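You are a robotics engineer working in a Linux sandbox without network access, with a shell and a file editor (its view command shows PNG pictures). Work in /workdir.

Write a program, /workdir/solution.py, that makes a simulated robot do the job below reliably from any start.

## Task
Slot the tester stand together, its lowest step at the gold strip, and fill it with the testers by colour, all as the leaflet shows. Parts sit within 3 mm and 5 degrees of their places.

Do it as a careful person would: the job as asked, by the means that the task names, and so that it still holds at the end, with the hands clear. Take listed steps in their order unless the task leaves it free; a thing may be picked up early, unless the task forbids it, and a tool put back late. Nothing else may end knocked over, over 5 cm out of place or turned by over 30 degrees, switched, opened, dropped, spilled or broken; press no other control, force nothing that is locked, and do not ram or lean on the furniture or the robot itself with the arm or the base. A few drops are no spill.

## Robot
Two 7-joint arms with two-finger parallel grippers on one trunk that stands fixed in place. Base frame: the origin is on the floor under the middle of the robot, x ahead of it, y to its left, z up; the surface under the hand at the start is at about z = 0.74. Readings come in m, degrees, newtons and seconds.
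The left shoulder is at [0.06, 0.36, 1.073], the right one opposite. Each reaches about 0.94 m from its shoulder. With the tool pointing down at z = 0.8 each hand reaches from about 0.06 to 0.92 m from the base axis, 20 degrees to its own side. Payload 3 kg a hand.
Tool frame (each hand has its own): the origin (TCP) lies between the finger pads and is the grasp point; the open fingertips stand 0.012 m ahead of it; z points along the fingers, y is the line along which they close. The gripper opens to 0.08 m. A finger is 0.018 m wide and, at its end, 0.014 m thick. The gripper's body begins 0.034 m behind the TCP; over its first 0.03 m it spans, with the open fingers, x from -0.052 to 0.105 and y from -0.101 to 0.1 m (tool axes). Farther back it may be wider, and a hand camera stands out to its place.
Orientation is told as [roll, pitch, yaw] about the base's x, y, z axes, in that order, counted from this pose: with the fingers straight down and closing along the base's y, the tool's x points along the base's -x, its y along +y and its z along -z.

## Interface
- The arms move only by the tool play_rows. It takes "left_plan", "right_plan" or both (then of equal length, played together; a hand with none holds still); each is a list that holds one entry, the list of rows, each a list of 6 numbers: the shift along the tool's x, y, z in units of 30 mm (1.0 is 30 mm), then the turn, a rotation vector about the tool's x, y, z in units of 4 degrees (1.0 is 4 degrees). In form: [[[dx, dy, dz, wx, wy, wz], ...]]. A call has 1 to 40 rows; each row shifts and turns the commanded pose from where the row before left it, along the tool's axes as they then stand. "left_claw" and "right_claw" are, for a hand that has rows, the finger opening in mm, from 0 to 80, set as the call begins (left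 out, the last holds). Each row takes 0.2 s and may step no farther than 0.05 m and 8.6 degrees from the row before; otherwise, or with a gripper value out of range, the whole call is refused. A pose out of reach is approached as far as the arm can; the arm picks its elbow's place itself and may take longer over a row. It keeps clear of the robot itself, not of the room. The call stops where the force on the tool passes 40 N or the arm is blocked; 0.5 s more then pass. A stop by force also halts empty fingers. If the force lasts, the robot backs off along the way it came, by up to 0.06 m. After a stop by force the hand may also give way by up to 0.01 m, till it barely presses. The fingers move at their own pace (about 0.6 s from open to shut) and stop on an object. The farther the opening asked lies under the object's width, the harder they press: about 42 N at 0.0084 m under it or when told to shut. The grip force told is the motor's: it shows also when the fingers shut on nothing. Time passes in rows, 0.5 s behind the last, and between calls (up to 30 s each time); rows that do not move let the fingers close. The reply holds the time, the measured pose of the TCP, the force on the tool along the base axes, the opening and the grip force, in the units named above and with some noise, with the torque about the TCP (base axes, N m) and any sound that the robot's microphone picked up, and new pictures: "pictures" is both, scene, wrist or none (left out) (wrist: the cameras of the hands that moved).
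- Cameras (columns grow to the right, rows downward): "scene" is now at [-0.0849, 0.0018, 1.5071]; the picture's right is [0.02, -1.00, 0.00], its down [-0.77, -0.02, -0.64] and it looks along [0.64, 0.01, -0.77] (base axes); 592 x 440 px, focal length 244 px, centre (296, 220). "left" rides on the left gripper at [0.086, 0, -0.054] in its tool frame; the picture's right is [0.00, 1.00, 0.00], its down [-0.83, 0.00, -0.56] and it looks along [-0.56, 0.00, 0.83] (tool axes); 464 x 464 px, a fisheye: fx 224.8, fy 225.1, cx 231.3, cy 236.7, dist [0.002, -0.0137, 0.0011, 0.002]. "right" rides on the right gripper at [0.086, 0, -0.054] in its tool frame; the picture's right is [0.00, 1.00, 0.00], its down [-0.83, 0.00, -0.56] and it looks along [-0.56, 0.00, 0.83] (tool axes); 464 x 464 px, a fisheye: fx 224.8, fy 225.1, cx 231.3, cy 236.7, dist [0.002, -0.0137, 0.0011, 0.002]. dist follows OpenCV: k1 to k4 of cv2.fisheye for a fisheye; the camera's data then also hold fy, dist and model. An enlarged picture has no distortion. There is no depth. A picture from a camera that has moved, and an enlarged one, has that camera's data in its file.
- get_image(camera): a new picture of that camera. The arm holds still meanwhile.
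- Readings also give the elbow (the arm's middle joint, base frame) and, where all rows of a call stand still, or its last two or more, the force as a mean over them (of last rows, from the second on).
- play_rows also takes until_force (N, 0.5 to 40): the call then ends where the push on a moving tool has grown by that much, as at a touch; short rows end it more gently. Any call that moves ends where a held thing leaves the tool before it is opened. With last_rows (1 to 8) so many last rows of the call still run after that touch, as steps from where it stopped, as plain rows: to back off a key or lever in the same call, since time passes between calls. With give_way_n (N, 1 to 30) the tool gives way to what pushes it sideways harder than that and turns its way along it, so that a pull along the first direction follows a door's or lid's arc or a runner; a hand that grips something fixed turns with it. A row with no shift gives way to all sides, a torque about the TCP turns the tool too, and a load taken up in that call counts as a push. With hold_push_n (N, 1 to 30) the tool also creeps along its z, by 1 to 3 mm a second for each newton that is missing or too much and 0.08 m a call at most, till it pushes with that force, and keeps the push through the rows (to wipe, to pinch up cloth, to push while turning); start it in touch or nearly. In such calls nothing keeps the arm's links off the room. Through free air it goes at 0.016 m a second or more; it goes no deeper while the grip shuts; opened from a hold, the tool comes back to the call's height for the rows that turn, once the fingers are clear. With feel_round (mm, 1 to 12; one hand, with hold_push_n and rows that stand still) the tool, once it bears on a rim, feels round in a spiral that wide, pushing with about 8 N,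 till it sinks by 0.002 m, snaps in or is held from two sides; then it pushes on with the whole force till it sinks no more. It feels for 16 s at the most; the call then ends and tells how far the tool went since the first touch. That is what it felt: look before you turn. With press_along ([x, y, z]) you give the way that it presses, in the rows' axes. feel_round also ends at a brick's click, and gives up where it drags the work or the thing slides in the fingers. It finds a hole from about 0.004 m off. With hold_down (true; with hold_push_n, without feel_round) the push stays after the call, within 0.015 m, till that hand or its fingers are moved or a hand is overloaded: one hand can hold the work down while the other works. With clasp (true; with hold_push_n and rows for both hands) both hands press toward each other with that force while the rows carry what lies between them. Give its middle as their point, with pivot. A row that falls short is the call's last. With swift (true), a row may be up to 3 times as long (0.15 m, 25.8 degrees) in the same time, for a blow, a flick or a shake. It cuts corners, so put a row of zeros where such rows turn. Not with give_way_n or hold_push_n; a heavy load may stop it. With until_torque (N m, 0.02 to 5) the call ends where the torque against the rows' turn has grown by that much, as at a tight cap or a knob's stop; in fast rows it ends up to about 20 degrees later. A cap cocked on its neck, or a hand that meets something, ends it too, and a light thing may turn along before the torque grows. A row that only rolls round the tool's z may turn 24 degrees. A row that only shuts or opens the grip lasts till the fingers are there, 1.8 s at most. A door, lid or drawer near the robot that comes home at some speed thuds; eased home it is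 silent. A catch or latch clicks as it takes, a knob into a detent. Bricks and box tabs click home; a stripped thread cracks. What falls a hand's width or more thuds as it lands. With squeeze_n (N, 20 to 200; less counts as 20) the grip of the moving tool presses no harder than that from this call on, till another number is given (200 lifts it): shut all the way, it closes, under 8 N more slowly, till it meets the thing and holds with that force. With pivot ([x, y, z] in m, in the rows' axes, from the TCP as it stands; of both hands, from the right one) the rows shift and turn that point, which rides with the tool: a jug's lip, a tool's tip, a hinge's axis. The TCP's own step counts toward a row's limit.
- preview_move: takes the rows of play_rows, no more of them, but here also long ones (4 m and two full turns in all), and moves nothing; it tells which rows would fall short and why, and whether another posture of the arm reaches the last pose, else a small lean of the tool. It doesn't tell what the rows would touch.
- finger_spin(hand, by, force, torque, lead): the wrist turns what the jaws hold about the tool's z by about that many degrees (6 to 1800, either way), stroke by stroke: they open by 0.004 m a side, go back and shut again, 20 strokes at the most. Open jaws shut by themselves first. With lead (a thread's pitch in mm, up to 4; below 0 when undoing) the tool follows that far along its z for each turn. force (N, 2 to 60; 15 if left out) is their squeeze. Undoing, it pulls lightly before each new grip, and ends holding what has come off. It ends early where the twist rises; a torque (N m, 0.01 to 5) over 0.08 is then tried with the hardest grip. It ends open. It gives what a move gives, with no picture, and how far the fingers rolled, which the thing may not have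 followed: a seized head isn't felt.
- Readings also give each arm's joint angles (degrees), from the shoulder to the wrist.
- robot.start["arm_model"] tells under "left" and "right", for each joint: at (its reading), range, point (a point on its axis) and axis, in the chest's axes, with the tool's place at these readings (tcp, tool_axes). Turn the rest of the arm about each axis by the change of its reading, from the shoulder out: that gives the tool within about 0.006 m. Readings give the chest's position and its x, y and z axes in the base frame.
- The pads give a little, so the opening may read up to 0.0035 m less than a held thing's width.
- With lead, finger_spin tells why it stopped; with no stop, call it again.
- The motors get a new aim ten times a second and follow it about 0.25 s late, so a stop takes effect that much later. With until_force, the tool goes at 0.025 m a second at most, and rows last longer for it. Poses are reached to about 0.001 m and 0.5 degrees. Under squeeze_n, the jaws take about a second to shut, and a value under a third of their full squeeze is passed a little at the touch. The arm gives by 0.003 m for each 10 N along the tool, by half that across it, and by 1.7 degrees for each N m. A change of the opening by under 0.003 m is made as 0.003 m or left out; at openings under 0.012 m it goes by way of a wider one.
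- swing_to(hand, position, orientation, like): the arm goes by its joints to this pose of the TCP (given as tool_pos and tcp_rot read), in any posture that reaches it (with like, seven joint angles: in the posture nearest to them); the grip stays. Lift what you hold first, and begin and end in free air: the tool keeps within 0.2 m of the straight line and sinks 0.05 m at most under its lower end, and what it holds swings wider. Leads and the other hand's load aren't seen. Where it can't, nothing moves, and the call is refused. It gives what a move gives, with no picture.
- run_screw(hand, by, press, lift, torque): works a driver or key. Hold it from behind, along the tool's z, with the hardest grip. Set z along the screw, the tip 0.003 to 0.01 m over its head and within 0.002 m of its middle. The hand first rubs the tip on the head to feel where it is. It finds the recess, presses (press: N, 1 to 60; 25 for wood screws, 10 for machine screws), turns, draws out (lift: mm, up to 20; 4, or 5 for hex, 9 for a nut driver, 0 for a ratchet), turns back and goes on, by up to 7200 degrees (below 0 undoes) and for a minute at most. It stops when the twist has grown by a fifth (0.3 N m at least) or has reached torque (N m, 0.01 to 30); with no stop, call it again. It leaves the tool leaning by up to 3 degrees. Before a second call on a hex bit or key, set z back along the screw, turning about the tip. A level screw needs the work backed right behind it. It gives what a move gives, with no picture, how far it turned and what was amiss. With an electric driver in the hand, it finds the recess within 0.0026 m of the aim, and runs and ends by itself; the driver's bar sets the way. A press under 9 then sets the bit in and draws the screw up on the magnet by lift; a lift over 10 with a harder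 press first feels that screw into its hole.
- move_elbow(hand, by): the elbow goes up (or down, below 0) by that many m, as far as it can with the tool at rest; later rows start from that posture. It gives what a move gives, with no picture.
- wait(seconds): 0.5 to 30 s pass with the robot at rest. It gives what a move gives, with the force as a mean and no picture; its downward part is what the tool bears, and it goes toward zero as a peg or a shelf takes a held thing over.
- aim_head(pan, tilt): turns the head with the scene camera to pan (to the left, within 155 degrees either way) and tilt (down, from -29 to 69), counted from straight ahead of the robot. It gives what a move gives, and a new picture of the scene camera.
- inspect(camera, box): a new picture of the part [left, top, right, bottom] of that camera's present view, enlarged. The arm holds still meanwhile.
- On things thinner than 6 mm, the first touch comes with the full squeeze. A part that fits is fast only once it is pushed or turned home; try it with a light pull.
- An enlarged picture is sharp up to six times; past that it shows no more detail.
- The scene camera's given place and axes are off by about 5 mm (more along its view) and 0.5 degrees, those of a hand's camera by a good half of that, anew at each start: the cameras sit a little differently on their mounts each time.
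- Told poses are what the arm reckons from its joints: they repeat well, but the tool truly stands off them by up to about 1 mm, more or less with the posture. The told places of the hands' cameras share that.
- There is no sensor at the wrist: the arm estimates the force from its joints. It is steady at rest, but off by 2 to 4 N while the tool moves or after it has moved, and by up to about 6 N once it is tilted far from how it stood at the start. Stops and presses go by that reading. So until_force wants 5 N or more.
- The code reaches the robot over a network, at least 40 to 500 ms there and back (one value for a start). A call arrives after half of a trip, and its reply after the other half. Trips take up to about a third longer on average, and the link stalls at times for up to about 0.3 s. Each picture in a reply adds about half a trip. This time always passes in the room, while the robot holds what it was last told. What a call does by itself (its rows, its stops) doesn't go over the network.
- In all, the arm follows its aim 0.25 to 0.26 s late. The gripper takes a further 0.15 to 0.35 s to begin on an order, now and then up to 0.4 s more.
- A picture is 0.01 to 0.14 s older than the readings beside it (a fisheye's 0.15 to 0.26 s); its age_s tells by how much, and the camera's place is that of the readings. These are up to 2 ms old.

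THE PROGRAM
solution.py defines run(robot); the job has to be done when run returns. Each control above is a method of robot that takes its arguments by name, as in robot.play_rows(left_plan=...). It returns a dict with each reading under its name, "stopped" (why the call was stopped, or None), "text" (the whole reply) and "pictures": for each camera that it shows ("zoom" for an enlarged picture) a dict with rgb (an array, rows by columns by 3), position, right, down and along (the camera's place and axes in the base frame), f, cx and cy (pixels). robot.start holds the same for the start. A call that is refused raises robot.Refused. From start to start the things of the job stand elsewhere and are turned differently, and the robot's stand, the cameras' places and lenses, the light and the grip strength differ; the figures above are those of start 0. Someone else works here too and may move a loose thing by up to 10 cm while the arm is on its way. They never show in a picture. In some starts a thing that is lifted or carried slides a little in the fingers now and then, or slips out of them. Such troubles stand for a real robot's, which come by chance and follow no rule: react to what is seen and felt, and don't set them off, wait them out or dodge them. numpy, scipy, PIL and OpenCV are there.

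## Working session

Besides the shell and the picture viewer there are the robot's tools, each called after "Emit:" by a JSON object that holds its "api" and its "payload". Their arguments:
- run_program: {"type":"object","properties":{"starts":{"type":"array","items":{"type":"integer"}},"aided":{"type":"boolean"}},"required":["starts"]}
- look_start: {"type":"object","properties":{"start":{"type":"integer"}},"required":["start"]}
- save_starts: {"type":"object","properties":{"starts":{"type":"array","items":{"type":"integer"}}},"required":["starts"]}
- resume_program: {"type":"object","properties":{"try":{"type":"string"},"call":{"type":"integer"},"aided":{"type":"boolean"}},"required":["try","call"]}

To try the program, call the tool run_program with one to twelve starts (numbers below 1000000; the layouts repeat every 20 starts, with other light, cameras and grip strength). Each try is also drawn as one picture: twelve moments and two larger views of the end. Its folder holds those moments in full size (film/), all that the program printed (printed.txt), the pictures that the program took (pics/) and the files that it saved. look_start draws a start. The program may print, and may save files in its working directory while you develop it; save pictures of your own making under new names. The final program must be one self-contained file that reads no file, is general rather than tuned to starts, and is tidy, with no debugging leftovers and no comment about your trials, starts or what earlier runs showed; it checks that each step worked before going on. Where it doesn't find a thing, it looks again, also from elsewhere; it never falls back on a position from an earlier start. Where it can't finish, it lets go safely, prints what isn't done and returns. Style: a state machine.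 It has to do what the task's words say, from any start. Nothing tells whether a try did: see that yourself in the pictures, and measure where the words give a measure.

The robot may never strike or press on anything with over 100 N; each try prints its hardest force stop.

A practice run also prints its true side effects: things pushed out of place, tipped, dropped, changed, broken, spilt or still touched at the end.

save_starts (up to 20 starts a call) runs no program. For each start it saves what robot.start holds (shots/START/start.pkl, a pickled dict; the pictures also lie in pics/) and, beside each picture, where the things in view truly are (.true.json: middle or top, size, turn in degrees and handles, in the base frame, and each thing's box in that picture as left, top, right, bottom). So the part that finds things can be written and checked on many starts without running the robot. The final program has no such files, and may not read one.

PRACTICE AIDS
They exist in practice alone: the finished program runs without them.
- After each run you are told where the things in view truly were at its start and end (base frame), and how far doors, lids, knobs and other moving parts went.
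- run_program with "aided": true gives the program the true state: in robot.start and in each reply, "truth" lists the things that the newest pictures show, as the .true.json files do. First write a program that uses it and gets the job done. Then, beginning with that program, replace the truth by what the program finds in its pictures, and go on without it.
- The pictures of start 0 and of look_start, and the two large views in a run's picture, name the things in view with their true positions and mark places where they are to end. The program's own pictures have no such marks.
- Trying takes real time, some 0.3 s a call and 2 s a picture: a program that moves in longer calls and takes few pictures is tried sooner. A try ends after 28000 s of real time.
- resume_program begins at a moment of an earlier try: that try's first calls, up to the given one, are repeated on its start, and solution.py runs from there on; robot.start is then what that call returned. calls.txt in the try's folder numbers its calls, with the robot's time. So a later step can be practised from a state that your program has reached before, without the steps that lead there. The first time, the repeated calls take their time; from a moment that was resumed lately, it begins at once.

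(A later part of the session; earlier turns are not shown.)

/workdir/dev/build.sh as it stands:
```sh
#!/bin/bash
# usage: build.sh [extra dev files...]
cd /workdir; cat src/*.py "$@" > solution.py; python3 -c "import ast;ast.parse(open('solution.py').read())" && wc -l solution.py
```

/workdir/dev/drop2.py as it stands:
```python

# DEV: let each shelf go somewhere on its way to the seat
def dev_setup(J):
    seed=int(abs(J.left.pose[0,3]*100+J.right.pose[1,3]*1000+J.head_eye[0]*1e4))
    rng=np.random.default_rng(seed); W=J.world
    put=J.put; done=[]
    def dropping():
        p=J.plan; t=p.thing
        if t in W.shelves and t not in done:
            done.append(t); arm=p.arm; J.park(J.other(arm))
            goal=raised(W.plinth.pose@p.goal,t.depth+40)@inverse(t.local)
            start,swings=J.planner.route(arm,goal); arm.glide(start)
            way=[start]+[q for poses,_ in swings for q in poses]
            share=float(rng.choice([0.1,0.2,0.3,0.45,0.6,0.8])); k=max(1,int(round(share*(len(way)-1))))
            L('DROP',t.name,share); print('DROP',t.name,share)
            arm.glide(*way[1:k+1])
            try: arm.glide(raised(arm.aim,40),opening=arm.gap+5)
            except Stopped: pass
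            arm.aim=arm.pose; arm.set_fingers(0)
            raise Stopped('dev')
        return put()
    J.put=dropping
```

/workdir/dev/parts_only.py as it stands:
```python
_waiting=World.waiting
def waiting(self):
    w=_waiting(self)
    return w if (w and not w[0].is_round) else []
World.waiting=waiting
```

Emit:
{"api": "resume_program", "payload": {"try": "036_start201", "call": 204, "aided": true}}

```text
start 201: the program ran to its end; ended at 673 s after 174 calls; force stops 0; side effects: stand sign on the floor; picture: runs/037_start201/film.png
truly, at the start (base frame, m): stand plinth middle [0.722, 0.112, 0.753], turned -92.0 degrees; stepped cheek middle [0.706, -0.13, 0.82], turned 16.0 degrees; stepped cheek middle [0.719, -0.178, 0.82], turned 16.0 degrees; cross brace middle [0.733, -0.226, 0.766], turned 16.0 degrees; header sign middle [0.747, -0.274, 0.801], turned 16.0 degrees; tester pot middle [0.528, 0.037, 0.76], turned -57.0 degrees; tester pot middle [0.433, 0.261, 0.76], turned 125.0 degrees; tester pot middle [0.461, -0.334, 0.76], turned -69.0 degrees; pot shelf middle [0.695, 0.416, 0.746], turned 1.0 degrees; tester dropper middle [0.779, 0.581, 0.784], turned -26.0 degrees; tester dropper middle [0.5, -0.138, 0.784], turned -74.0 degrees; tester dropper middle [0.473, -0.027, 0.784], turned -34.0 degrees; tester dropper middle [0.423, 0.359, 0.784], turned 79.0 degrees; bottle shelf middle [0.691, 0.311, 0.746], turned 2.0 degrees; tester spray middle [0.615, 0.581, 0.784], turned 174.0 degrees; tester spray middle [0.441, -0.208, 0.784], turned -9.0 degrees
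truly, at the end (base frame, m): stand plinth middle [0.667, 0.114, 0.753], turned -91.0 degrees; stepped cheek middle [0.674, 0.222, 0.826], turned -1.0 degrees; stepped cheek middle [0.67, 0.006, 0.826], turned -1.0 degrees; cross brace middle [0.677, 0.108, 0.817], turned 89.0 degrees; header sign middle [0.146, 0.603, 0.003], turned 61.0 degrees; tester pot middle [0.42, 0.075, 0.76], turned -57.0 degrees; tester pot middle [0.433, 0.261, 0.76], turned 125.0 degrees; tester pot middle [0.461, -0.334, 0.76], turned -69.0 degrees; pot shelf middle [0.599, 0.115, 0.792], turned 89.0 degrees; tester dropper middle [0.779, 0.581, 0.784], turned -26.0 degrees; tester dropper middle [0.5, -0.138, 0.784], turned -74.0 degrees; tester dropper middle [0.473, -0.027, 0.784], turned -34.0 degrees; tester dropper middle [0.423, 0.359, 0.784], turned 79.0 degrees; bottle shelf middle [0.692, 0.312, 0.746], turned 1.0 degrees; tester spray middle [0.615, 0.581, 0.784], turned 174.0 degrees; tester spray middle [0.441, -0.208, 0.784], turned -9.0 degrees
DROP pot shelf 0.3
DROP middle shelf 0.45
Not done: middle shelf, top shelf, header sign, pink spray, purple spray, teal spray, black spray, brown dropper, red dropper, orange dropper, blue dropper, white pot, yellow pot, green pot
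```

```bash
cd /workdir && grep -n "STATE\|DROP\|STOP\|Stopped" runs/037_start201/log.txt | cut -c1-170 | sed -n 1,100p
```

```text
1:369.8 #206 STATE choose
2:369.8 #206 STATE search
59:387.1 #215    DROPPED pot shelf True [654.6 413.8 741.8   0.1  -0.3   1.2]
60:387.1 #215 STATE choose
61:387.1 #215 STATE take pot shelf left turn 180 grip [0] seating True
70:400.3 #217       fit DROPPER pr 5.0 d [ 0.3 -0.4 -0.  -0.   0.   0. ] q 0.71 31 0.2
76:408.6 #222 DROP pot shelf 0.3
80:412.8 #225 STATE recover
81:414.4 #226 STATE failed pot shelf
82:414.4 #226 STATE choose
83:414.4 #226 STATE search
129:430.0 #235    DROPPED pot shelf True [649.3 331.2 753.6  -1.5  -0.1  21.1]
130:430.0 #235 STATE choose
131:430.0 #235 STATE take pot shelf left turn 180 grip [1] seating True
145:449.8 #241 STATE put pot shelf left turn 180 grip [1] seating True
167:466.0 #251 STATE check
173:467.7 #252 STATE choose
174:467.7 #252 STATE take middle shelf left turn 180 grip [0] seating True
182:474.4 #255       fit DROPPER pr 5.0 d [ 1.1 -0.5 -0.  -0.  -0.   0. ] q 0.89 184 1.0
188:482.8 #260 DROP middle shelf 0.45
192:487.8 #263 STATE recover
193:489.5 #264 STATE failed middle shelf
194:489.5 #264 STATE choose
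195:489.5 #264 STATE search
245:504.3 #273    DROPPED middle shelf True [705.8 307.8 754.4  -2.2   0.2   8.6]
246:504.3 #273 STATE choose
247:504.3 #273 STATE take middle shelf left turn 180 grip [0] seating True
258:523.3 #279 STATE put middle shelf left turn 180 grip [0] seating True
281:537.4 #287     play_ l 1 {'until_force': 14} [656.2 112.5 854.2] [-0.2 -2.7 -0.9] F [0.2 0.  2.3] gap 25.5 STOP the force on the tool changed by as much as was asked 
288:540.2 #289 STATE failed middle shelf
289:540.2 #289 STATE choose
290:540.2 #289 STATE put middle shelf left turn 0 grip [0] seating True
312:551.1 #297     play_ l 1 {'until_force': 14} [657.4 112.9 855.7] [-0.2  3.9 -0.9] F [-0.5  0.7  1.9] gap 25.5 STOP the force on the tool changed by as much as was ask
318:553.9 #299 STATE failed middle shelf
319:553.9 #299 STATE choose
320:553.9 #299 STATE put middle shelf left turn 0 grip [0] seating True
334:562.1 #305     play_ l 1 {'until_force': 14} [658.6 113.  855.8] [-0.2  4.6 -0.9] F [-0.3  1.6  0.6] gap 25.5 STOP the force on the tool changed by as much as was ask
340:564.9 #307 STATE failed middle shelf
341:564.9 #307 STATE choose
342:564.9 #307 STATE put middle shelf left turn 0 grip [0] seating True
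356:573.1 #313     play_ l 1 {'until_force': 14} [656.8 113.3 855.8] [ 0.   4.5 -0.8] F [-0.3  0.1  0.6] gap 25.5 STOP the force on the tool changed by as much as was ask
363:575.9 #315 STATE failed middle shelf
364:575.9 #315 STATE choose
365:575.9 #315 STATE put middle shelf left turn 0 grip [0] seating True
379:584.2 #321     play_ l 1 {'until_force': 14} [656.7 111.9 856.2] [ 0.2  5.2 -0.8] F [-0.1  1.3  1.1] gap 25.5 STOP the force on the tool changed by as much as was ask
385:587.0 #323 STATE failed middle shelf
386:587.0 #323 STATE choose
387:587.0 #323 STATE put middle shelf left turn 0 grip [0] seating True
401:595.2 #329     play_ l 1 {'until_force': 14} [657.7 114.6 855.8] [ 0.1  5.3 -0.8] F [0.6 1.4 1.9] gap 25.5 STOP the force on the tool changed by as much as was asked 
407:598.0 #331 STATE failed middle shelf
408:598.0 #331 STATE choose
409:598.0 #331 STATE put middle shelf left turn 0 grip [0] seating True
423:606.3 #337     play_ l 1 {'until_force': 14} [659.1 112.8 856.1] [ 0.2  5.5 -0.9] F [-1.8 -0.3  2. ] gap 25.5 STOP the force on the tool changed by as much as was ask
429:609.1 #339 STATE failed middle shelf
430:609.1 #339 STATE choose
431:609.1 #339 STATE put middle shelf left turn 0 grip [0] seating True
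445:617.3 #345     play_ l 1 {'until_force': 14} [655.5 113.2 855.8] [ 0.2  5.2 -0.8] F [-0.5  0.5  1.5] gap 25.5 STOP the force on the tool changed by as much as was ask
451:620.1 #347 STATE failed middle shelf
452:620.1 #347 STATE choose
453:620.1 #347 STATE put middle shelf left turn 0 grip [0] seating True
473:629.0 #353     play_ l 1 {'until_force': 14} [657.4 110.3 856.1] [ 0.4  5.7 -0.7] F [-0.7  2.   1.1] gap 25.5 STOP the force on the tool changed by as much as was ask
479:631.8 #355 STATE failed middle shelf
480:631.8 #355 STATE choose
481:631.8 #355 STATE put middle shelf left turn 0 grip [0] seating True
501:640.7 #361     play_ l 1 {'until_force': 14} [657.4 115.4 856. ] [ 0.3  5.7 -0.8] F [0.7 0.3 1.1] gap 25.5 STOP the force on the tool changed by as much as was asked 
510:643.8 #363 STATE failed middle shelf
511:643.8 #363 STATE choose
512:643.8 #363 STATE put middle shelf left turn 0 grip [0] seating True
532:652.7 #369     play_ l 1 {'until_force': 14} [658.1 113.2 856. ] [ 0.3  6.  -1.1] F [ 0.1  1.5 -0.2] gap 25.5 STOP the force on the tool changed by as much as was ask
541:655.8 #371 STATE failed middle shelf
542:655.8 #371 STATE choose
543:655.8 #371 STATE finish
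544:655.8 #371 STATE lay_down
551:665.1 #376     play_ l 1 {'until_force': 9} [670.  475.7 760.2] [ 0.1  5.7 89.7] F [-1.4  0.5 -0.1] gap 25.5 STOP the force on the tool changed by as much as was aske
554:667.7 #378 STATE choose
555:667.7 #378 STATE finish
557:673.2 #379 STATE report
```

View /workdir/runs/037_start201/film.png

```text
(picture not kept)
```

```bash
cd /workdir && dev/build.sh dev/log.py dev/drop2.py dev/parts_only.py
```

```text
2170 solution.py
```

Emit:
{"api": "run_program", "payload": {"starts": [202,204,211,215,218,214], "aided": true}}

```text
start 202: the program ran to its end; ended at 433 s after 249 calls; force stops 0; side effects: none; picture: runs/038_start202/film.png
truly, at the start (base frame, m): stand plinth middle [0.591, 0.016, 0.753], turned -101.0 degrees; stepped cheek middle [0.59, -0.181, 0.82], turned 2.0 degrees; stepped cheek middle [0.592, -0.231, 0.82], turned 2.0 degrees; cross brace middle [0.594, -0.281, 0.766], turned 2.0 degrees; header sign middle [0.596, -0.331, 0.801], turned 2.0 degrees; tester pot middle [0.433, -0.407, 0.76], turned -12.0 degrees; tester pot middle [0.34, 0.242, 0.76], turned -74.0 degrees; tester pot middle [0.373, -0.21, 0.76], turned 105.0 degrees; pot shelf middle [0.589, 0.322, 0.746], turned -1.0 degrees; tester dropper middle [0.413, 0.209, 0.784], turned -92.0 degrees; tester dropper middle [0.642, -0.395, 0.784], turned -61.0 degrees; tester dropper middle [0.346, -0.117, 0.784], turned 28.0 degrees; tester dropper middle [0.413, -0.121, 0.784], turned 5.0 degrees; bottle shelf middle [0.589, 0.222, 0.746], turned 2.0 degrees; tester spray middle [0.41, -0.046, 0.784], turned -177.0 degrees; tester spray middle [0.513, -0.436, 0.784], turned -116.0 degrees
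truly, at the end (base frame, m): stand plinth middle [0.591, 0.016, 0.753], turned -101.0 degrees; stepped cheek middle [0.617, 0.121, 0.826], turned -11.0 degrees; stepped cheek middle [0.575, -0.091, 0.826], turned -11.0 degrees; cross brace middle [0.601, 0.014, 0.797], turned -101.0 degrees; header sign middle [0.681, -0.002, 0.92], turned 78.0 degrees; tester pot middle [0.433, -0.407, 0.76], turned -12.0 degrees; tester pot middle [0.34, 0.242, 0.76], turned -74.0 degrees; tester pot middle [0.373, -0.21, 0.76], turned 105.0 degrees; pot shelf middle [0.525, 0.029, 0.792], turned 79.0 degrees; tester dropper middle [0.413, 0.209, 0.784], turned -92.0 degrees; tester dropper middle [0.642, -0.395, 0.784], turned -61.0 degrees; tester dropper middle [0.346, -0.117, 0.784], turned 28.0 degrees; tester dropper middle [0.413, -0.121, 0.784], turned 5.0 degrees; bottle shelf middle [0.638, 0.006, 0.856], turned 79.0 degrees; tester spray middle [0.41, -0.046, 0.784], turned -177.0 degrees; tester spray middle [0.513, -0.436, 0.784], turned -116.0 degrees
DROP pot shelf 0.2
DROP middle shelf 0.2
DROP top shelf 0.45
Not done: pink spray, purple spray, teal spray, black spray, brown dropper, red dropper, orange dropper, blue dropper, white pot, yellow pot, green pot

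start 204: the program ran to its end; ended at 491 s after 267 calls; force stops 0; side effects: none; picture: runs/038_start204/film.png
truly, at the start (base frame, m): stand plinth middle [0.592, -0.071, 0.753], turned -86.0 degrees; stepped cheek middle [0.632, -0.265, 0.82], turned -1.0 degrees; stepped cheek middle [0.631, -0.315, 0.82], turned -1.0 degrees; cross brace middle [0.63, -0.365, 0.766], turned -1.0 degrees; header sign middle [0.628, -0.415, 0.801], turned -1.0 degrees; tester pot middle [0.422, -0.031, 0.76], turned 132.0 degrees; tester pot middle [0.355, 0.161, 0.76], turned -76.0 degrees; tester pot middle [0.347, -0.376, 0.76], turned 179.0 degrees; pot shelf middle [0.604, 0.214, 0.746], turned 0.0 degrees; tester dropper middle [0.401, 0.284, 0.784], turned -179.0 degrees; tester dropper middle [0.407, -0.422, 0.784], turned -167.0 degrees; tester dropper middle [0.33, -0.268, 0.784], turned 80.0 degrees; tester dropper middle [0.373, 0.098, 0.784], turned -157.0 degrees; bottle shelf middle [0.567, 0.128, 0.746], turned -2.0 degrees; tester spray middle [0.424, -0.296, 0.784], turned 43.0 degrees; tester spray middle [0.353, -0.158, 0.784], turned 22.0 degrees
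truly, at the end (base frame, m): stand plinth middle [0.592, -0.071, 0.753], turned -86.0 degrees; stepped cheek middle [0.59, 0.037, 0.826], turned 4.0 degrees; stepped cheek middle [0.605, -0.179, 0.826], turned 4.0 degrees; cross brace middle [0.602, -0.071, 0.798], turned 94.0 degrees; header sign middle [0.594, 0.576, 0.795], turned 180.0 degrees; tester pot middle [0.422, -0.031, 0.76], turned 132.0 degrees; tester pot middle [0.355, 0.161, 0.76], turned -76.0 degrees; tester pot middle [0.347, -0.376, 0.76], turned 179.0 degrees; pot shelf middle [0.525, -0.077, 0.792], turned -86.0 degrees; tester dropper middle [0.401, 0.284, 0.784], turned -179.0 degrees; tester dropper middle [0.407, -0.422, 0.784], turned -167.0 degrees; tester dropper middle [0.33, -0.268, 0.784], turned 80.0 degrees; tester dropper middle [0.373, 0.098, 0.784], turned -157.0 degrees; bottle shelf middle [0.603, -0.027, 0.824], turned -67.0 degrees; tester spray middle [0.424, -0.296, 0.784], turned 43.0 degrees; tester spray middle [0.353, -0.158, 0.784], turned 22.0 degrees
DROP pot shelf 0.8
DROP middle shelf 0.8
Not done: middle shelf, top shelf, header sign, pink spray, purple spray, teal spray, black spray, brown dropper, red dropper, orange dropper, blue dropper, white pot, yellow pot, green pot

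start 211: the program ran to its end; ended at 430 s after 249 calls; force stops 0; side effects: none; picture: runs/038_start211/film.png
truly, at the start (base frame, m): stand plinth middle [0.571, 0.074, 0.753], turned -91.0 degrees; stepped cheek middle [0.568, -0.104, 0.82], turned -1.0 degrees; stepped cheek middle [0.567, -0.154, 0.82], turned -1.0 degrees; cross brace middle [0.567, -0.204, 0.766], turned -1.0 degrees; header sign middle [0.566, -0.254, 0.801], turned -1.0 degrees; tester pot middle [0.348, -0.343, 0.76], turned -50.0 degrees; tester pot middle [0.388, 0.333, 0.76], turned -71.0 degrees; tester pot middle [0.541, -0.355, 0.76], turned -126.0 degrees; pot shelf middle [0.599, 0.345, 0.746], turned -2.0 degrees; tester dropper middle [0.404, 0.399, 0.784], turned -51.0 degrees; tester dropper middle [0.727, -0.377, 0.784], turned -26.0 degrees; tester dropper middle [0.384, 0.082, 0.784], turned 112.0 degrees; tester dropper middle [0.339, -0.157, 0.784], turned 93.0 degrees; bottle shelf middle [0.567, 0.259, 0.746], turned 1.0 degrees; tester spray middle [0.343, 0.451, 0.784], turned -124.0 degrees; tester spray middle [0.377, -0.274, 0.784], turned -12.0 degrees
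truly, at the end (base frame, m): stand plinth middle [0.571, 0.074, 0.753], turned -91.0 degrees; stepped cheek middle [0.579, 0.182, 0.826], turned -1.0 degrees; stepped cheek middle [0.573, -0.034, 0.826], turned -1.0 degrees; cross brace middle [0.581, 0.073, 0.797], turned -91.0 degrees; header sign middle [0.663, 0.071, 0.92], turned -92.0 degrees; tester pot middle [0.348, -0.343, 0.76], turned -50.0 degrees; tester pot middle [0.388, 0.333, 0.76], turned -71.0 degrees; tester pot middle [0.541, -0.355, 0.76], turned -126.0 degrees; pot shelf middle [0.504, 0.076, 0.792], turned 88.0 degrees; tester dropper middle [0.404, 0.399, 0.784], turned -51.0 degrees; tester dropper middle [0.727, -0.377, 0.784], turned -26.0 degrees; tester dropper middle [0.384, 0.082, 0.784], turned 112.0 degrees; tester dropper middle [0.339, -0.157, 0.784], turned 93.0 degrees; bottle shelf middle [0.619, 0.072, 0.856], turned -91.0 degrees; tester spray middle [0.343, 0.451, 0.784], turned -124.0 degrees; tester spray middle [0.377, -0.274, 0.784], turned -12.0 degrees
DROP pot shelf 0.1
DROP top shelf 0.6
Not done: pink spray, purple spray, teal spray, black spray, brown dropper, red dropper, orange dropper, blue dropper, white pot, yellow pot, green pot

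start 215: the program ran to its end; ended at 473 s after 264 calls; force stops 0; side effects: none; picture: runs/038_start215/film.png
truly, at the start (base frame, m): stand plinth middle [0.504, -0.08, 0.753], turned 2.0 degrees; stepped cheek middle [0.505, -0.282, 0.82], turned -17.0 degrees; stepped cheek middle [0.49, -0.329, 0.82], turned -17.0 degrees; cross brace middle [0.476, -0.377, 0.766], turned -17.0 degrees; header sign middle [0.461, -0.425, 0.801], turned -17.0 degrees; tester pot middle [0.253, -0.436, 0.76], turned -91.0 degrees; tester pot middle [0.346, 0.42, 0.76], turned -59.0 degrees; tester pot middle [0.309, -0.031, 0.76], turned -87.0 degrees; pot shelf middle [0.468, 0.262, 0.746], turned 0.0 degrees; tester dropper middle [0.242, 0.158, 0.784], turned -177.0 degrees; tester dropper middle [0.234, -0.135, 0.784], turned 7.0 degrees; tester dropper middle [0.315, 0.054, 0.784], turned 140.0 degrees; tester dropper middle [0.481, 0.084, 0.784], turned -7.0 degrees; bottle shelf middle [0.485, 0.17, 0.746], turned 0.0 degrees; tester spray middle [0.311, -0.147, 0.784], turned 138.0 degrees; tester spray middle [0.242, -0.274, 0.784], turned -106.0 degrees
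truly, at the end (base frame, m): stand plinth middle [0.504, -0.08, 0.753], turned 2.0 degrees; stepped cheek middle [0.396, -0.079, 0.826], turned 92.0 degrees; stepped cheek middle [0.612, -0.072, 0.826], turned 92.0 degrees; cross brace middle [0.504, -0.07, 0.797], turned 2.0 degrees; header sign middle [0.501, 0.012, 0.92], turned -178.0 degrees; tester pot middle [0.253, -0.436, 0.76], turned -91.0 degrees; tester pot middle [0.346, 0.42, 0.76], turned -59.0 degrees; tester pot middle [0.309, -0.031, 0.76], turned -87.0 degrees; pot shelf middle [0.507, -0.148, 0.792], turned 2.0 degrees; tester dropper middle [0.242, 0.158, 0.784], turned -177.0 degrees; tester dropper middle [0.234, -0.135, 0.784], turned 7.0 degrees; tester dropper middle [0.315, 0.054, 0.784], turned 140.0 degrees; tester dropper middle [0.446, 0.3, 0.784], turned -112.0 degrees; bottle shelf middle [0.503, -0.032, 0.856], turned 2.0 degrees; tester spray middle [0.311, -0.147, 0.784], turned 138.0 degrees; tester spray middle [0.242, -0.274, 0.784], turned -106.0 degrees
DROP pot shelf 0.1
DROP middle shelf 0.45
DROP top shelf 0.45
Not done: pink spray, purple spray, teal spray, black spray, brown dropper, red dropper, orange dropper, blue dropper, white pot, yellow pot, green pot

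start 218: the program ran to its end; ended at 478 s after 262 calls; force stops 0; side effects: stand sign on the floor; picture: runs/038_start218/film.png
truly, at the start (base frame, m): stand plinth middle [0.611, 0.053, 0.753], turned -91.0 degrees; stepped cheek middle [0.599, -0.161, 0.82], turned 5.0 degrees; stepped cheek middle [0.603, -0.211, 0.82], turned 5.0 degrees; cross brace middle [0.607, -0.261, 0.766], turned 5.0 degrees; header sign middle [0.611, -0.31, 0.801], turned 5.0 degrees; tester pot middle [0.379, -0.019, 0.76], turned -38.0 degrees; tester pot middle [0.425, 0.202, 0.76], turned -33.0 degrees; tester pot middle [0.393, -0.205, 0.76], turned -125.0 degrees; pot shelf middle [0.603, 0.349, 0.746], turned 2.0 degrees; tester dropper middle [0.359, 0.268, 0.784], turned 36.0 degrees; tester dropper middle [0.458, -0.38, 0.784], turned 132.0 degrees; tester dropper middle [0.425, 0.341, 0.784], turned 88.0 degrees; tester dropper middle [0.374, -0.113, 0.784], turned 41.0 degrees; bottle shelf middle [0.613, 0.259, 0.746], turned 0.0 degrees; tester spray middle [0.441, 0.28, 0.784], turned 103.0 degrees; tester spray middle [0.37, 0.127, 0.784], turned 140.0 degrees
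truly, at the end (base frame, m): stand plinth middle [0.611, 0.053, 0.753], turned -91.0 degrees; stepped cheek middle [0.618, 0.161, 0.826], turned -1.0 degrees; stepped cheek middle [0.615, -0.055, 0.826], turned -1.0 degrees; cross brace middle [0.621, 0.053, 0.797], turned -91.0 degrees; header sign middle [0.632, -0.884, 0.003], turned 27.0 degrees; tester pot middle [0.379, -0.019, 0.76], turned -38.0 degrees; tester pot middle [0.424, 0.202, 0.76], turned -33.0 degrees; tester pot middle [0.393, -0.205, 0.76], turned -125.0 degrees; pot shelf middle [0.544, 0.054, 0.792], turned 89.0 degrees; tester dropper middle [0.359, 0.268, 0.784], turned 36.0 degrees; tester dropper middle [0.458, -0.38, 0.784], turned 132.0 degrees; tester dropper middle [0.425, 0.341, 0.784], turned 88.0 degrees; tester dropper middle [0.374, -0.113, 0.784], turned 41.0 degrees; bottle shelf middle [0.613, 0.257, 0.746], turned 0.0 degrees; tester spray middle [0.441, 0.28, 0.784], turned 103.0 degrees; tester spray middle [0.37, 0.127, 0.784], turned 140.0 degrees
DROP pot shelf 0.1
DROP middle shelf 0.8
Not done: middle shelf, top shelf, header sign, pink spray, purple spray, teal spray, black spray, brown dropper, red dropper, orange dropper, blue dropper, white pot, yellow pot, green pot

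start 214: the program ran to its end; ended at 702 s after 326 calls; force stops 0; side effects: none; picture: runs/038_start214/film.png
truly, at the start (base frame, m): stand plinth middle [0.649, -0.038, 0.753], turned -92.0 degrees; stepped cheek middle [0.65, -0.238, 0.82], turned 6.0 degrees; stepped cheek middle [0.655, -0.288, 0.82], turned 6.0 degrees; cross brace middle [0.66, -0.338, 0.766], turned 6.0 degrees; header sign middle [0.665, -0.387, 0.801], turned 6.0 degrees; tester pot middle [0.461, -0.042, 0.76], turned -29.0 degrees; tester pot middle [0.484, 0.047, 0.76], turned -168.0 degrees; tester pot middle [0.411, -0.291, 0.76], turned -173.0 degrees; pot shelf middle [0.611, 0.235, 0.746], turned 10.0 degrees; tester dropper middle [0.433, 0.419, 0.784], turned -33.0 degrees; tester dropper middle [0.44, -0.413, 0.784], turned 98.0 degrees; tester dropper middle [0.447, 0.127, 0.784], turned -22.0 degrees; tester dropper middle [0.398, -0.003, 0.784], turned -102.0 degrees; bottle shelf middle [0.652, 0.144, 0.746], turned 0.0 degrees; tester spray middle [0.631, 0.437, 0.784], turned 58.0 degrees; tester spray middle [0.437, -0.208, 0.784], turned -48.0 degrees
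truly, at the end (base frame, m): stand plinth middle [0.649, -0.038, 0.753], turned -92.0 degrees; stepped cheek middle [0.658, 0.07, 0.826], turned -2.0 degrees; stepped cheek middle [0.651, -0.146, 0.827], turned -2.0 degrees; cross brace middle [0.659, -0.039, 0.798], turned 88.0 degrees; header sign middle [0.57, -0.655, 0.743], turned 0.0 degrees; tester pot middle [0.461, -0.042, 0.76], turned -29.0 degrees; tester pot middle [0.48, 0.046, 0.76], turned -166.0 degrees; tester pot middle [0.411, -0.291, 0.76], turned -173.0 degrees; pot shelf middle [0.582, -0.036, 0.792], turned -92.0 degrees; tester dropper middle [0.433, 0.419, 0.784], turned -33.0 degrees; tester dropper middle [0.44, -0.413, 0.784], turned 98.0 degrees; tester dropper middle [0.447, 0.127, 0.784], turned -22.0 degrees; tester dropper middle [0.398, -0.003, 0.784], turned -102.0 degrees; bottle shelf middle [0.639, -0.038, 0.824], turned 88.0 degrees; tester spray middle [0.631, 0.437, 0.784], turned 58.0 degrees; tester spray middle [0.437, -0.208, 0.784], turned -48.0 degrees
DROP pot shelf 0.8
DROP middle shelf 0.3
DROP top shelf 0.6
Not done: top shelf, header sign, pink spray, purple spray, teal spray, black spray, brown dropper, red dropper, orange dropper, blue dropper, white pot, yellow pot, green pot
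```

```bash
cd /workdir && for s in 202 211 215 204 218 214; do echo "== $s"; grep "STATE take .*shelf\|DROP\|STATE lay\|STATE look_for\|STATE fin\|STATE hand\|STATE failed\|STATE set_aside" runs/038_start$s/log.txt | cut -c1-110 | uniq -f2 | awk 'NR<=26' ; done
```

```text
== 202
 43.3 #20 STATE look_for 
 93.6 #49       fit DROPPER pr 5.0 d [-0.4  2.9 -0.  -0.  -0.   0. ] q 0.96 24 0.1
127.2 #75       fit DROPPER pr 5.0 d [ 2.  1. -0. -0.  0.  0.] q 0.65 186 1.0
145.6 #84       fit DROPPER pr 5.0 d [-1.4 -2.3 -0.  -0.   0.   0. ] q 0.79 182 1.0
178.8 #107 STATE take pot shelf left turn 180 grip [1] seating True
185.2 #110       fit DROPPER pr 5.0 d [-1.7 -3.8 -0.  -0.  -0.   0. ] q 0.75 184 1.0
193.1 #115 DROP pot shelf 0.2
198.7 #119 STATE failed pot shelf
213.6 #128    DROPPED pot shelf True [592.  254.3 751.9 -10.8   1.2  16.2]
213.6 #128 STATE take pot shelf left turn 180 grip [0] seating True
250.0 #145 STATE take middle shelf left turn 180 grip [0] seating True
264.0 #153 DROP middle shelf 0.2
269.6 #157 STATE failed middle shelf
284.4 #166    DROPPED middle shelf True [557.9 318.4 741.1  -0.1  -0.2  24.7]
284.4 #166 STATE take middle shelf left turn 180 grip [0] seating True
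297.3 #168       fit DROPPER pr 5.0 d [ 0.5  0.6 -0.  -0.   0.   0. ] q 0.69 186 1.0
321.4 #183 STATE take top shelf left turn 180 grip [0] seating True
327.2 #186       fit DROPPER pr 5.0 d [-0.  1. -0. -0.  0.  0.] q 0.89 186 1.0
335.2 #191 DROP top shelf 0.45
341.7 #195 STATE failed top shelf
357.0 #205    DROPPED top shelf True [589.1 226.3 740.6  -0.8  -0.2  -0.7]
357.0 #205 STATE take top shelf left turn 180 grip [0] seating True
370.6 #207       fit DROPPER pr 5.0 d [-0.6 -0.6 -0.   0.  -0.   0. ] q 0.89 184 1.0
432.3 #249 STATE finish
== 211
 42.2 #19 STATE look_for 
136.7 #77       fit DROPPER pr 5.0 d [ 2.9  3.  -0.   0.   0.  -0. ] q 1.00 16 0.1
155.9 #87       fit DROPPER pr 5.0 d [0. 0. 0. 0. 0. 0.] q 0.00 0 0.0
185.8 #110 STATE take pot shelf left turn 180 grip [0] seating True
197.9 #118 DROP pot shelf 0.1
202.8 #122 STATE failed pot shelf
217.3 #131    DROPPED pot shelf True [580.8 315.2 746.5 -10.3  -0.1   3.6]
217.3 #131 STATE take pot shelf left turn 180 grip [1] seating True
230.2 #133       fit DROPPER pr 5.0 d [-0.8 -2.1 -0.  -0.   0.  -0. ] q 0.77 60 0.3
254.5 #148 STATE take middle shelf left turn 180 grip [0] seating True
261.0 #151       fit DROPPER pr 5.0 d [-0.9 -4.9 -0.  -0.  -0.   0. ] q 0.59 184 1.0
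269.8 #157 STATE failed middle shelf
284.8 #166    DROPPED middle shelf True [530.5 528.7 741.2  -0.1  -0.1   8.5]
284.8 #166 STATE take middle shelf left turn 0 grip [0] seating True
300.2 #168       fit DROPPER pr 5.0 d [ 0.1  0.8 -0.   0.   0.   0. ] q 0.79 68 0.4
324.2 #183 STATE take top shelf left turn 180 grip [0] seating True
337.9 #191 DROP top shelf 0.6
344.5 #195 STATE failed top shelf
357.9 #204    DROPPED top shelf True [547.1 154.4 830.2  -0.1  -0.5  81.4]
357.9 #204 STATE take top shelf left turn 0 grip [0] seating True
368.2 #206       fit DROPPER pr 5.0 d [11.8  0.5 -0.  -0.   0.  -0. ] q 0.37 51 0.3
430.1 #249 STATE finish
== 215
 46.7 #20 STATE look_for 
186.9 #108 STATE take pot shelf left turn 180 grip [0] seating True
194.6 #111       fit DROPPER pr 5.0 d [-0.3 -2.6 -0.  -0.  -0.   0. ] q 0.61 170 0.9
202.7 #116 DROP pot shelf 0.1
208.2 #120 STATE failed pot shelf
223.1 #129    DROPPED pot shelf True [493.  226.6 741.   -4.6  -0.2  -1. ]
223.1 #129 STATE take pot shelf left turn 180 grip [0] seating True
235.7 #131       fit DROPPER pr 5.0 d [-1.4  1.3 -0.   0.   0.   0. ] q 0.54 87 0.5
259.3 #146 STATE take middle shelf left turn 180 grip [0] seating True
272.8 #154 DROP middle shelf 0.45
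279.4 #158 STATE failed middle shelf
294.7 #167    DROPPED middle shelf True [541.1 135.3 748.8  17.4  -0.4  -1.2]
294.7 #167 STATE set_aside blue dropper
310.7 #169       fit DROPPER pr 5.0 d [ 0.7  2.7 -0.   0.  -0.  -0. ] q 0.60 184 1.0
310.7 #169       fit DROPPER pr 5.0 d [-0.7  0.3 -0.  -0.   0.  -0. ] q 0.82 169 0.9
317.1 #173 STATE lay_down
322.4 #176       fit DROPPER pr 1.2 d [-1.3  0.2  0.4 -0.2  0.   0.1] q 0.84 153 0.9
322.4 #176       fit DROPPER pr 5 d [-3.7  0.2 -4.9 -0.1  0.3  0.1] q 0.86 155 0.9
322.4 #176       fit DROPPER pr 5 d [-0.3  0.3  3.6 -0.1 -1.8  0. ] q 0.28 182 1.0
322.4 #176       fit DROPPER pr 10 d [-3.7  0.2 -4.9 -0.1  0.4  0.1] q 0.86 155 0.9
328.0 #180 STATE take middle shelf left turn 180 grip [2] seating True
334.2 #183       fit DROPPER pr 5.0 d [-0.9 -0.9 -0.   0.   0.   0. ] q 0.73 179 1.0
334.2 #183       fit DROPPER pr 5.0 d [-1.  -1.4 -0.   0.   0.   0. ] q 0.72 177 1.0
357.1 #198 STATE take top shelf left turn 180 grip [0] seating True
362.9 #201       fit DROPPER pr 5.0 d [ 0.4  0.1 -0.  -0.  -0.   0. ] q 0.52 172 0.9
371.3 #206 DROP top shelf 0.45
== 204
 45.6 #20 STATE look_for 
131.6 #75       fit DROPPER pr 5.0 d [0. 0. 0. 0. 0. 0.] q 0.00 0 0.0
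138.5 #79 STATE hand_over
169.9 #95       fit DROPPER pr 5.0 d [-0.4  0.9  0.   0.  -0.  -0. ] q 0.64 33 0.2
201.7 #118 STATE take pot shelf right turn 0 grip [0] seating True
207.2 #121       fit DROPPER pr 5.0 d [ 0.6 -0.1 -0.   0.  -0.   0. ] q 0.72 186 1.0
215.5 #126 DROP pot shelf 0.8
222.8 #130 STATE failed pot shelf
236.4 #139    DROPPED pot shelf True [527.6 -23.  787.5   8.2   6.7 -67.9]
236.4 #139 STATE take pot shelf right turn 0 grip [1] seating True
270.9 #156 STATE take middle shelf right turn 0 grip [1] seating True
276.0 #159       fit DROPPER pr 5.0 d [-0.   1.4 -0.   0.  -0.   0. ] q 0.56 133 0.7
276.0 #159       fit DROPPER pr 5.0 d [ 1.1 -0.2 -0.   0.   0.   0. ] q 0.85 186 1.0
284.3 #164 DROP middle shelf 0.8
291.6 #168 STATE failed middle shelf
305.1 #177    DROPPED middle shelf False 
305.1 #177 STATE look_for 
364.5 #207    DROPPED middle shelf False 
364.5 #207 STATE look_for 
426.0 #237    DROPPED middle shelf False 
426.0 #237 STATE look_for 
472.6 #258 STATE finish
472.6 #258 STATE lay_down
488.3 #266 STATE finish
== 218
 40.9 #19 STATE look_for 
117.1 #74       fit DROPPER pr 5.0 d [-0.4  2.3 -0.  -0.   0.   0. ] q 0.71 143 0.8
134.2 #83       fit DROPPER pr 5.0 d [ 1.6 -1.6 -0.  -0.  -0.   0. ] q 0.76 170 0.9
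164.2 #106 STATE take pot shelf left turn 180 grip [1] seating True
168.4 #109       fit DROPPER pr 5.0 d [-0.  -3.2 -0.  -0.  -0.   0. ] q 0.82 186 1.0
173.4 #112 STATE failed pot shelf
173.4 #112 STATE take pot shelf left turn 180 grip [0] seating True
175.8 #114 STATE failed pot shelf
175.8 #114 STATE take pot shelf left turn 180 grip [1] seating True
178.4 #116       fit DROPPER pr 5.0 d [-0.8  0.1 -0.  -0.  -0.   0. ] q 0.82 180 1.0
186.1 #121 DROP pot shelf 0.1
191.0 #125 STATE failed pot shelf
205.0 #134    DROPPED pot shelf True [623.6 301.5 749.8 -10.4   1.   10.5]
205.0 #134 STATE take pot shelf left turn 180 grip [0] seating True
241.9 #151 STATE take middle shelf left turn 180 grip [0] seating True
254.5 #159 DROP middle shelf 0.8
261.4 #163 STATE failed middle shelf
274.0 #172    DROPPED middle shelf True [536.3 264.8 756.5  -8.9   2.   52.1]
274.0 #172 STATE take middle shelf left turn 180 grip [0] seating True
288.1 #174       fit DROPPER pr 5.0 d [ 2.  -2.1 -0.   0.   0.   0. ] q 0.63 41 0.2
288.1 #174       fit DROPPER pr 5.0 d [ 1.4  1.5 -0.   0.   0.  -0. ] q 0.77 111 0.6
288.1 #174 STATE failed middle shelf
302.6 #183    DROPPED middle shelf True [536.1 265.3 756.7  -6.7   2.9  52.2]
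302.6 #183 STATE take middle shelf left turn 180 grip [1] seating True
315.9 #185       fit DROPPER pr 5.0 d [ 1.   0.7 -0.  -0.   0.   0. ] q 0.65 125 0.7
321.0 #188 STATE failed middle shelf
== 214
 50.3 #20 STATE look_for 
152.7 #75       fit DROPPER pr 5.0 d [0. 0. 0. 0. 0. 0.] q 0.00 0 0.0
159.7 #79 STATE hand_over
195.1 #95       fit DROPPER pr 5.0 d [-4.9 -3.4  0.   0.   0.   0. ] q 0.89 18 0.1
232.5 #118 STATE take pot shelf right turn 0 grip [0] seating True
239.1 #121       fit DROPPER pr 5.0 d [-0.2 -1.3 -0.  -0.   0.   0. ] q 0.74 168 0.9
248.7 #126 DROP pot shelf 0.8
257.0 #130 STATE failed pot shelf
272.9 #139    DROPPED pot shelf True [548.7  19.9 765.8   0.1  -0.2 -60.5]
272.9 #139 STATE take pot shelf right turn 0 grip [1] seating True
286.8 #142       fit DROPPER pr 5.0 d [-0.5  2.  -0.  -0.   0.   0. ] q 0.76 169 0.9
286.8 #142       fit DROPPER pr 5.0 d [ 0.7 -0.  -0.   0.  -0.   0. ] q 0.73 67 0.4
313.6 #157 STATE hand_over
343.9 #170 STATE take middle shelf left turn 180 grip [0] seating True
361.6 #178 DROP middle shelf 0.3
368.2 #182 STATE failed middle shelf
386.8 #192    DROPPED middle shelf True [628.7 130.5 755.9 -17.5  -1.1 -12.2]
386.8 #192 STATE take middle shelf left turn 180 grip [0] seating True
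401.2 #194       fit DROPPER pr 5.0 d [-0.7 -1.5 -0.  -0.   0.   0. ] q 0.77 182 1.0
432.7 #209 STATE take top shelf left turn 0 grip [0] seating True
447.9 #217 DROP top shelf 0.6
455.9 #221 STATE failed top shelf
473.2 #231    DROPPED top shelf False 
473.2 #231 STATE look_for 
547.7 #263    DROPPED top shelf False 
547.7 #263 STATE look_for 
```

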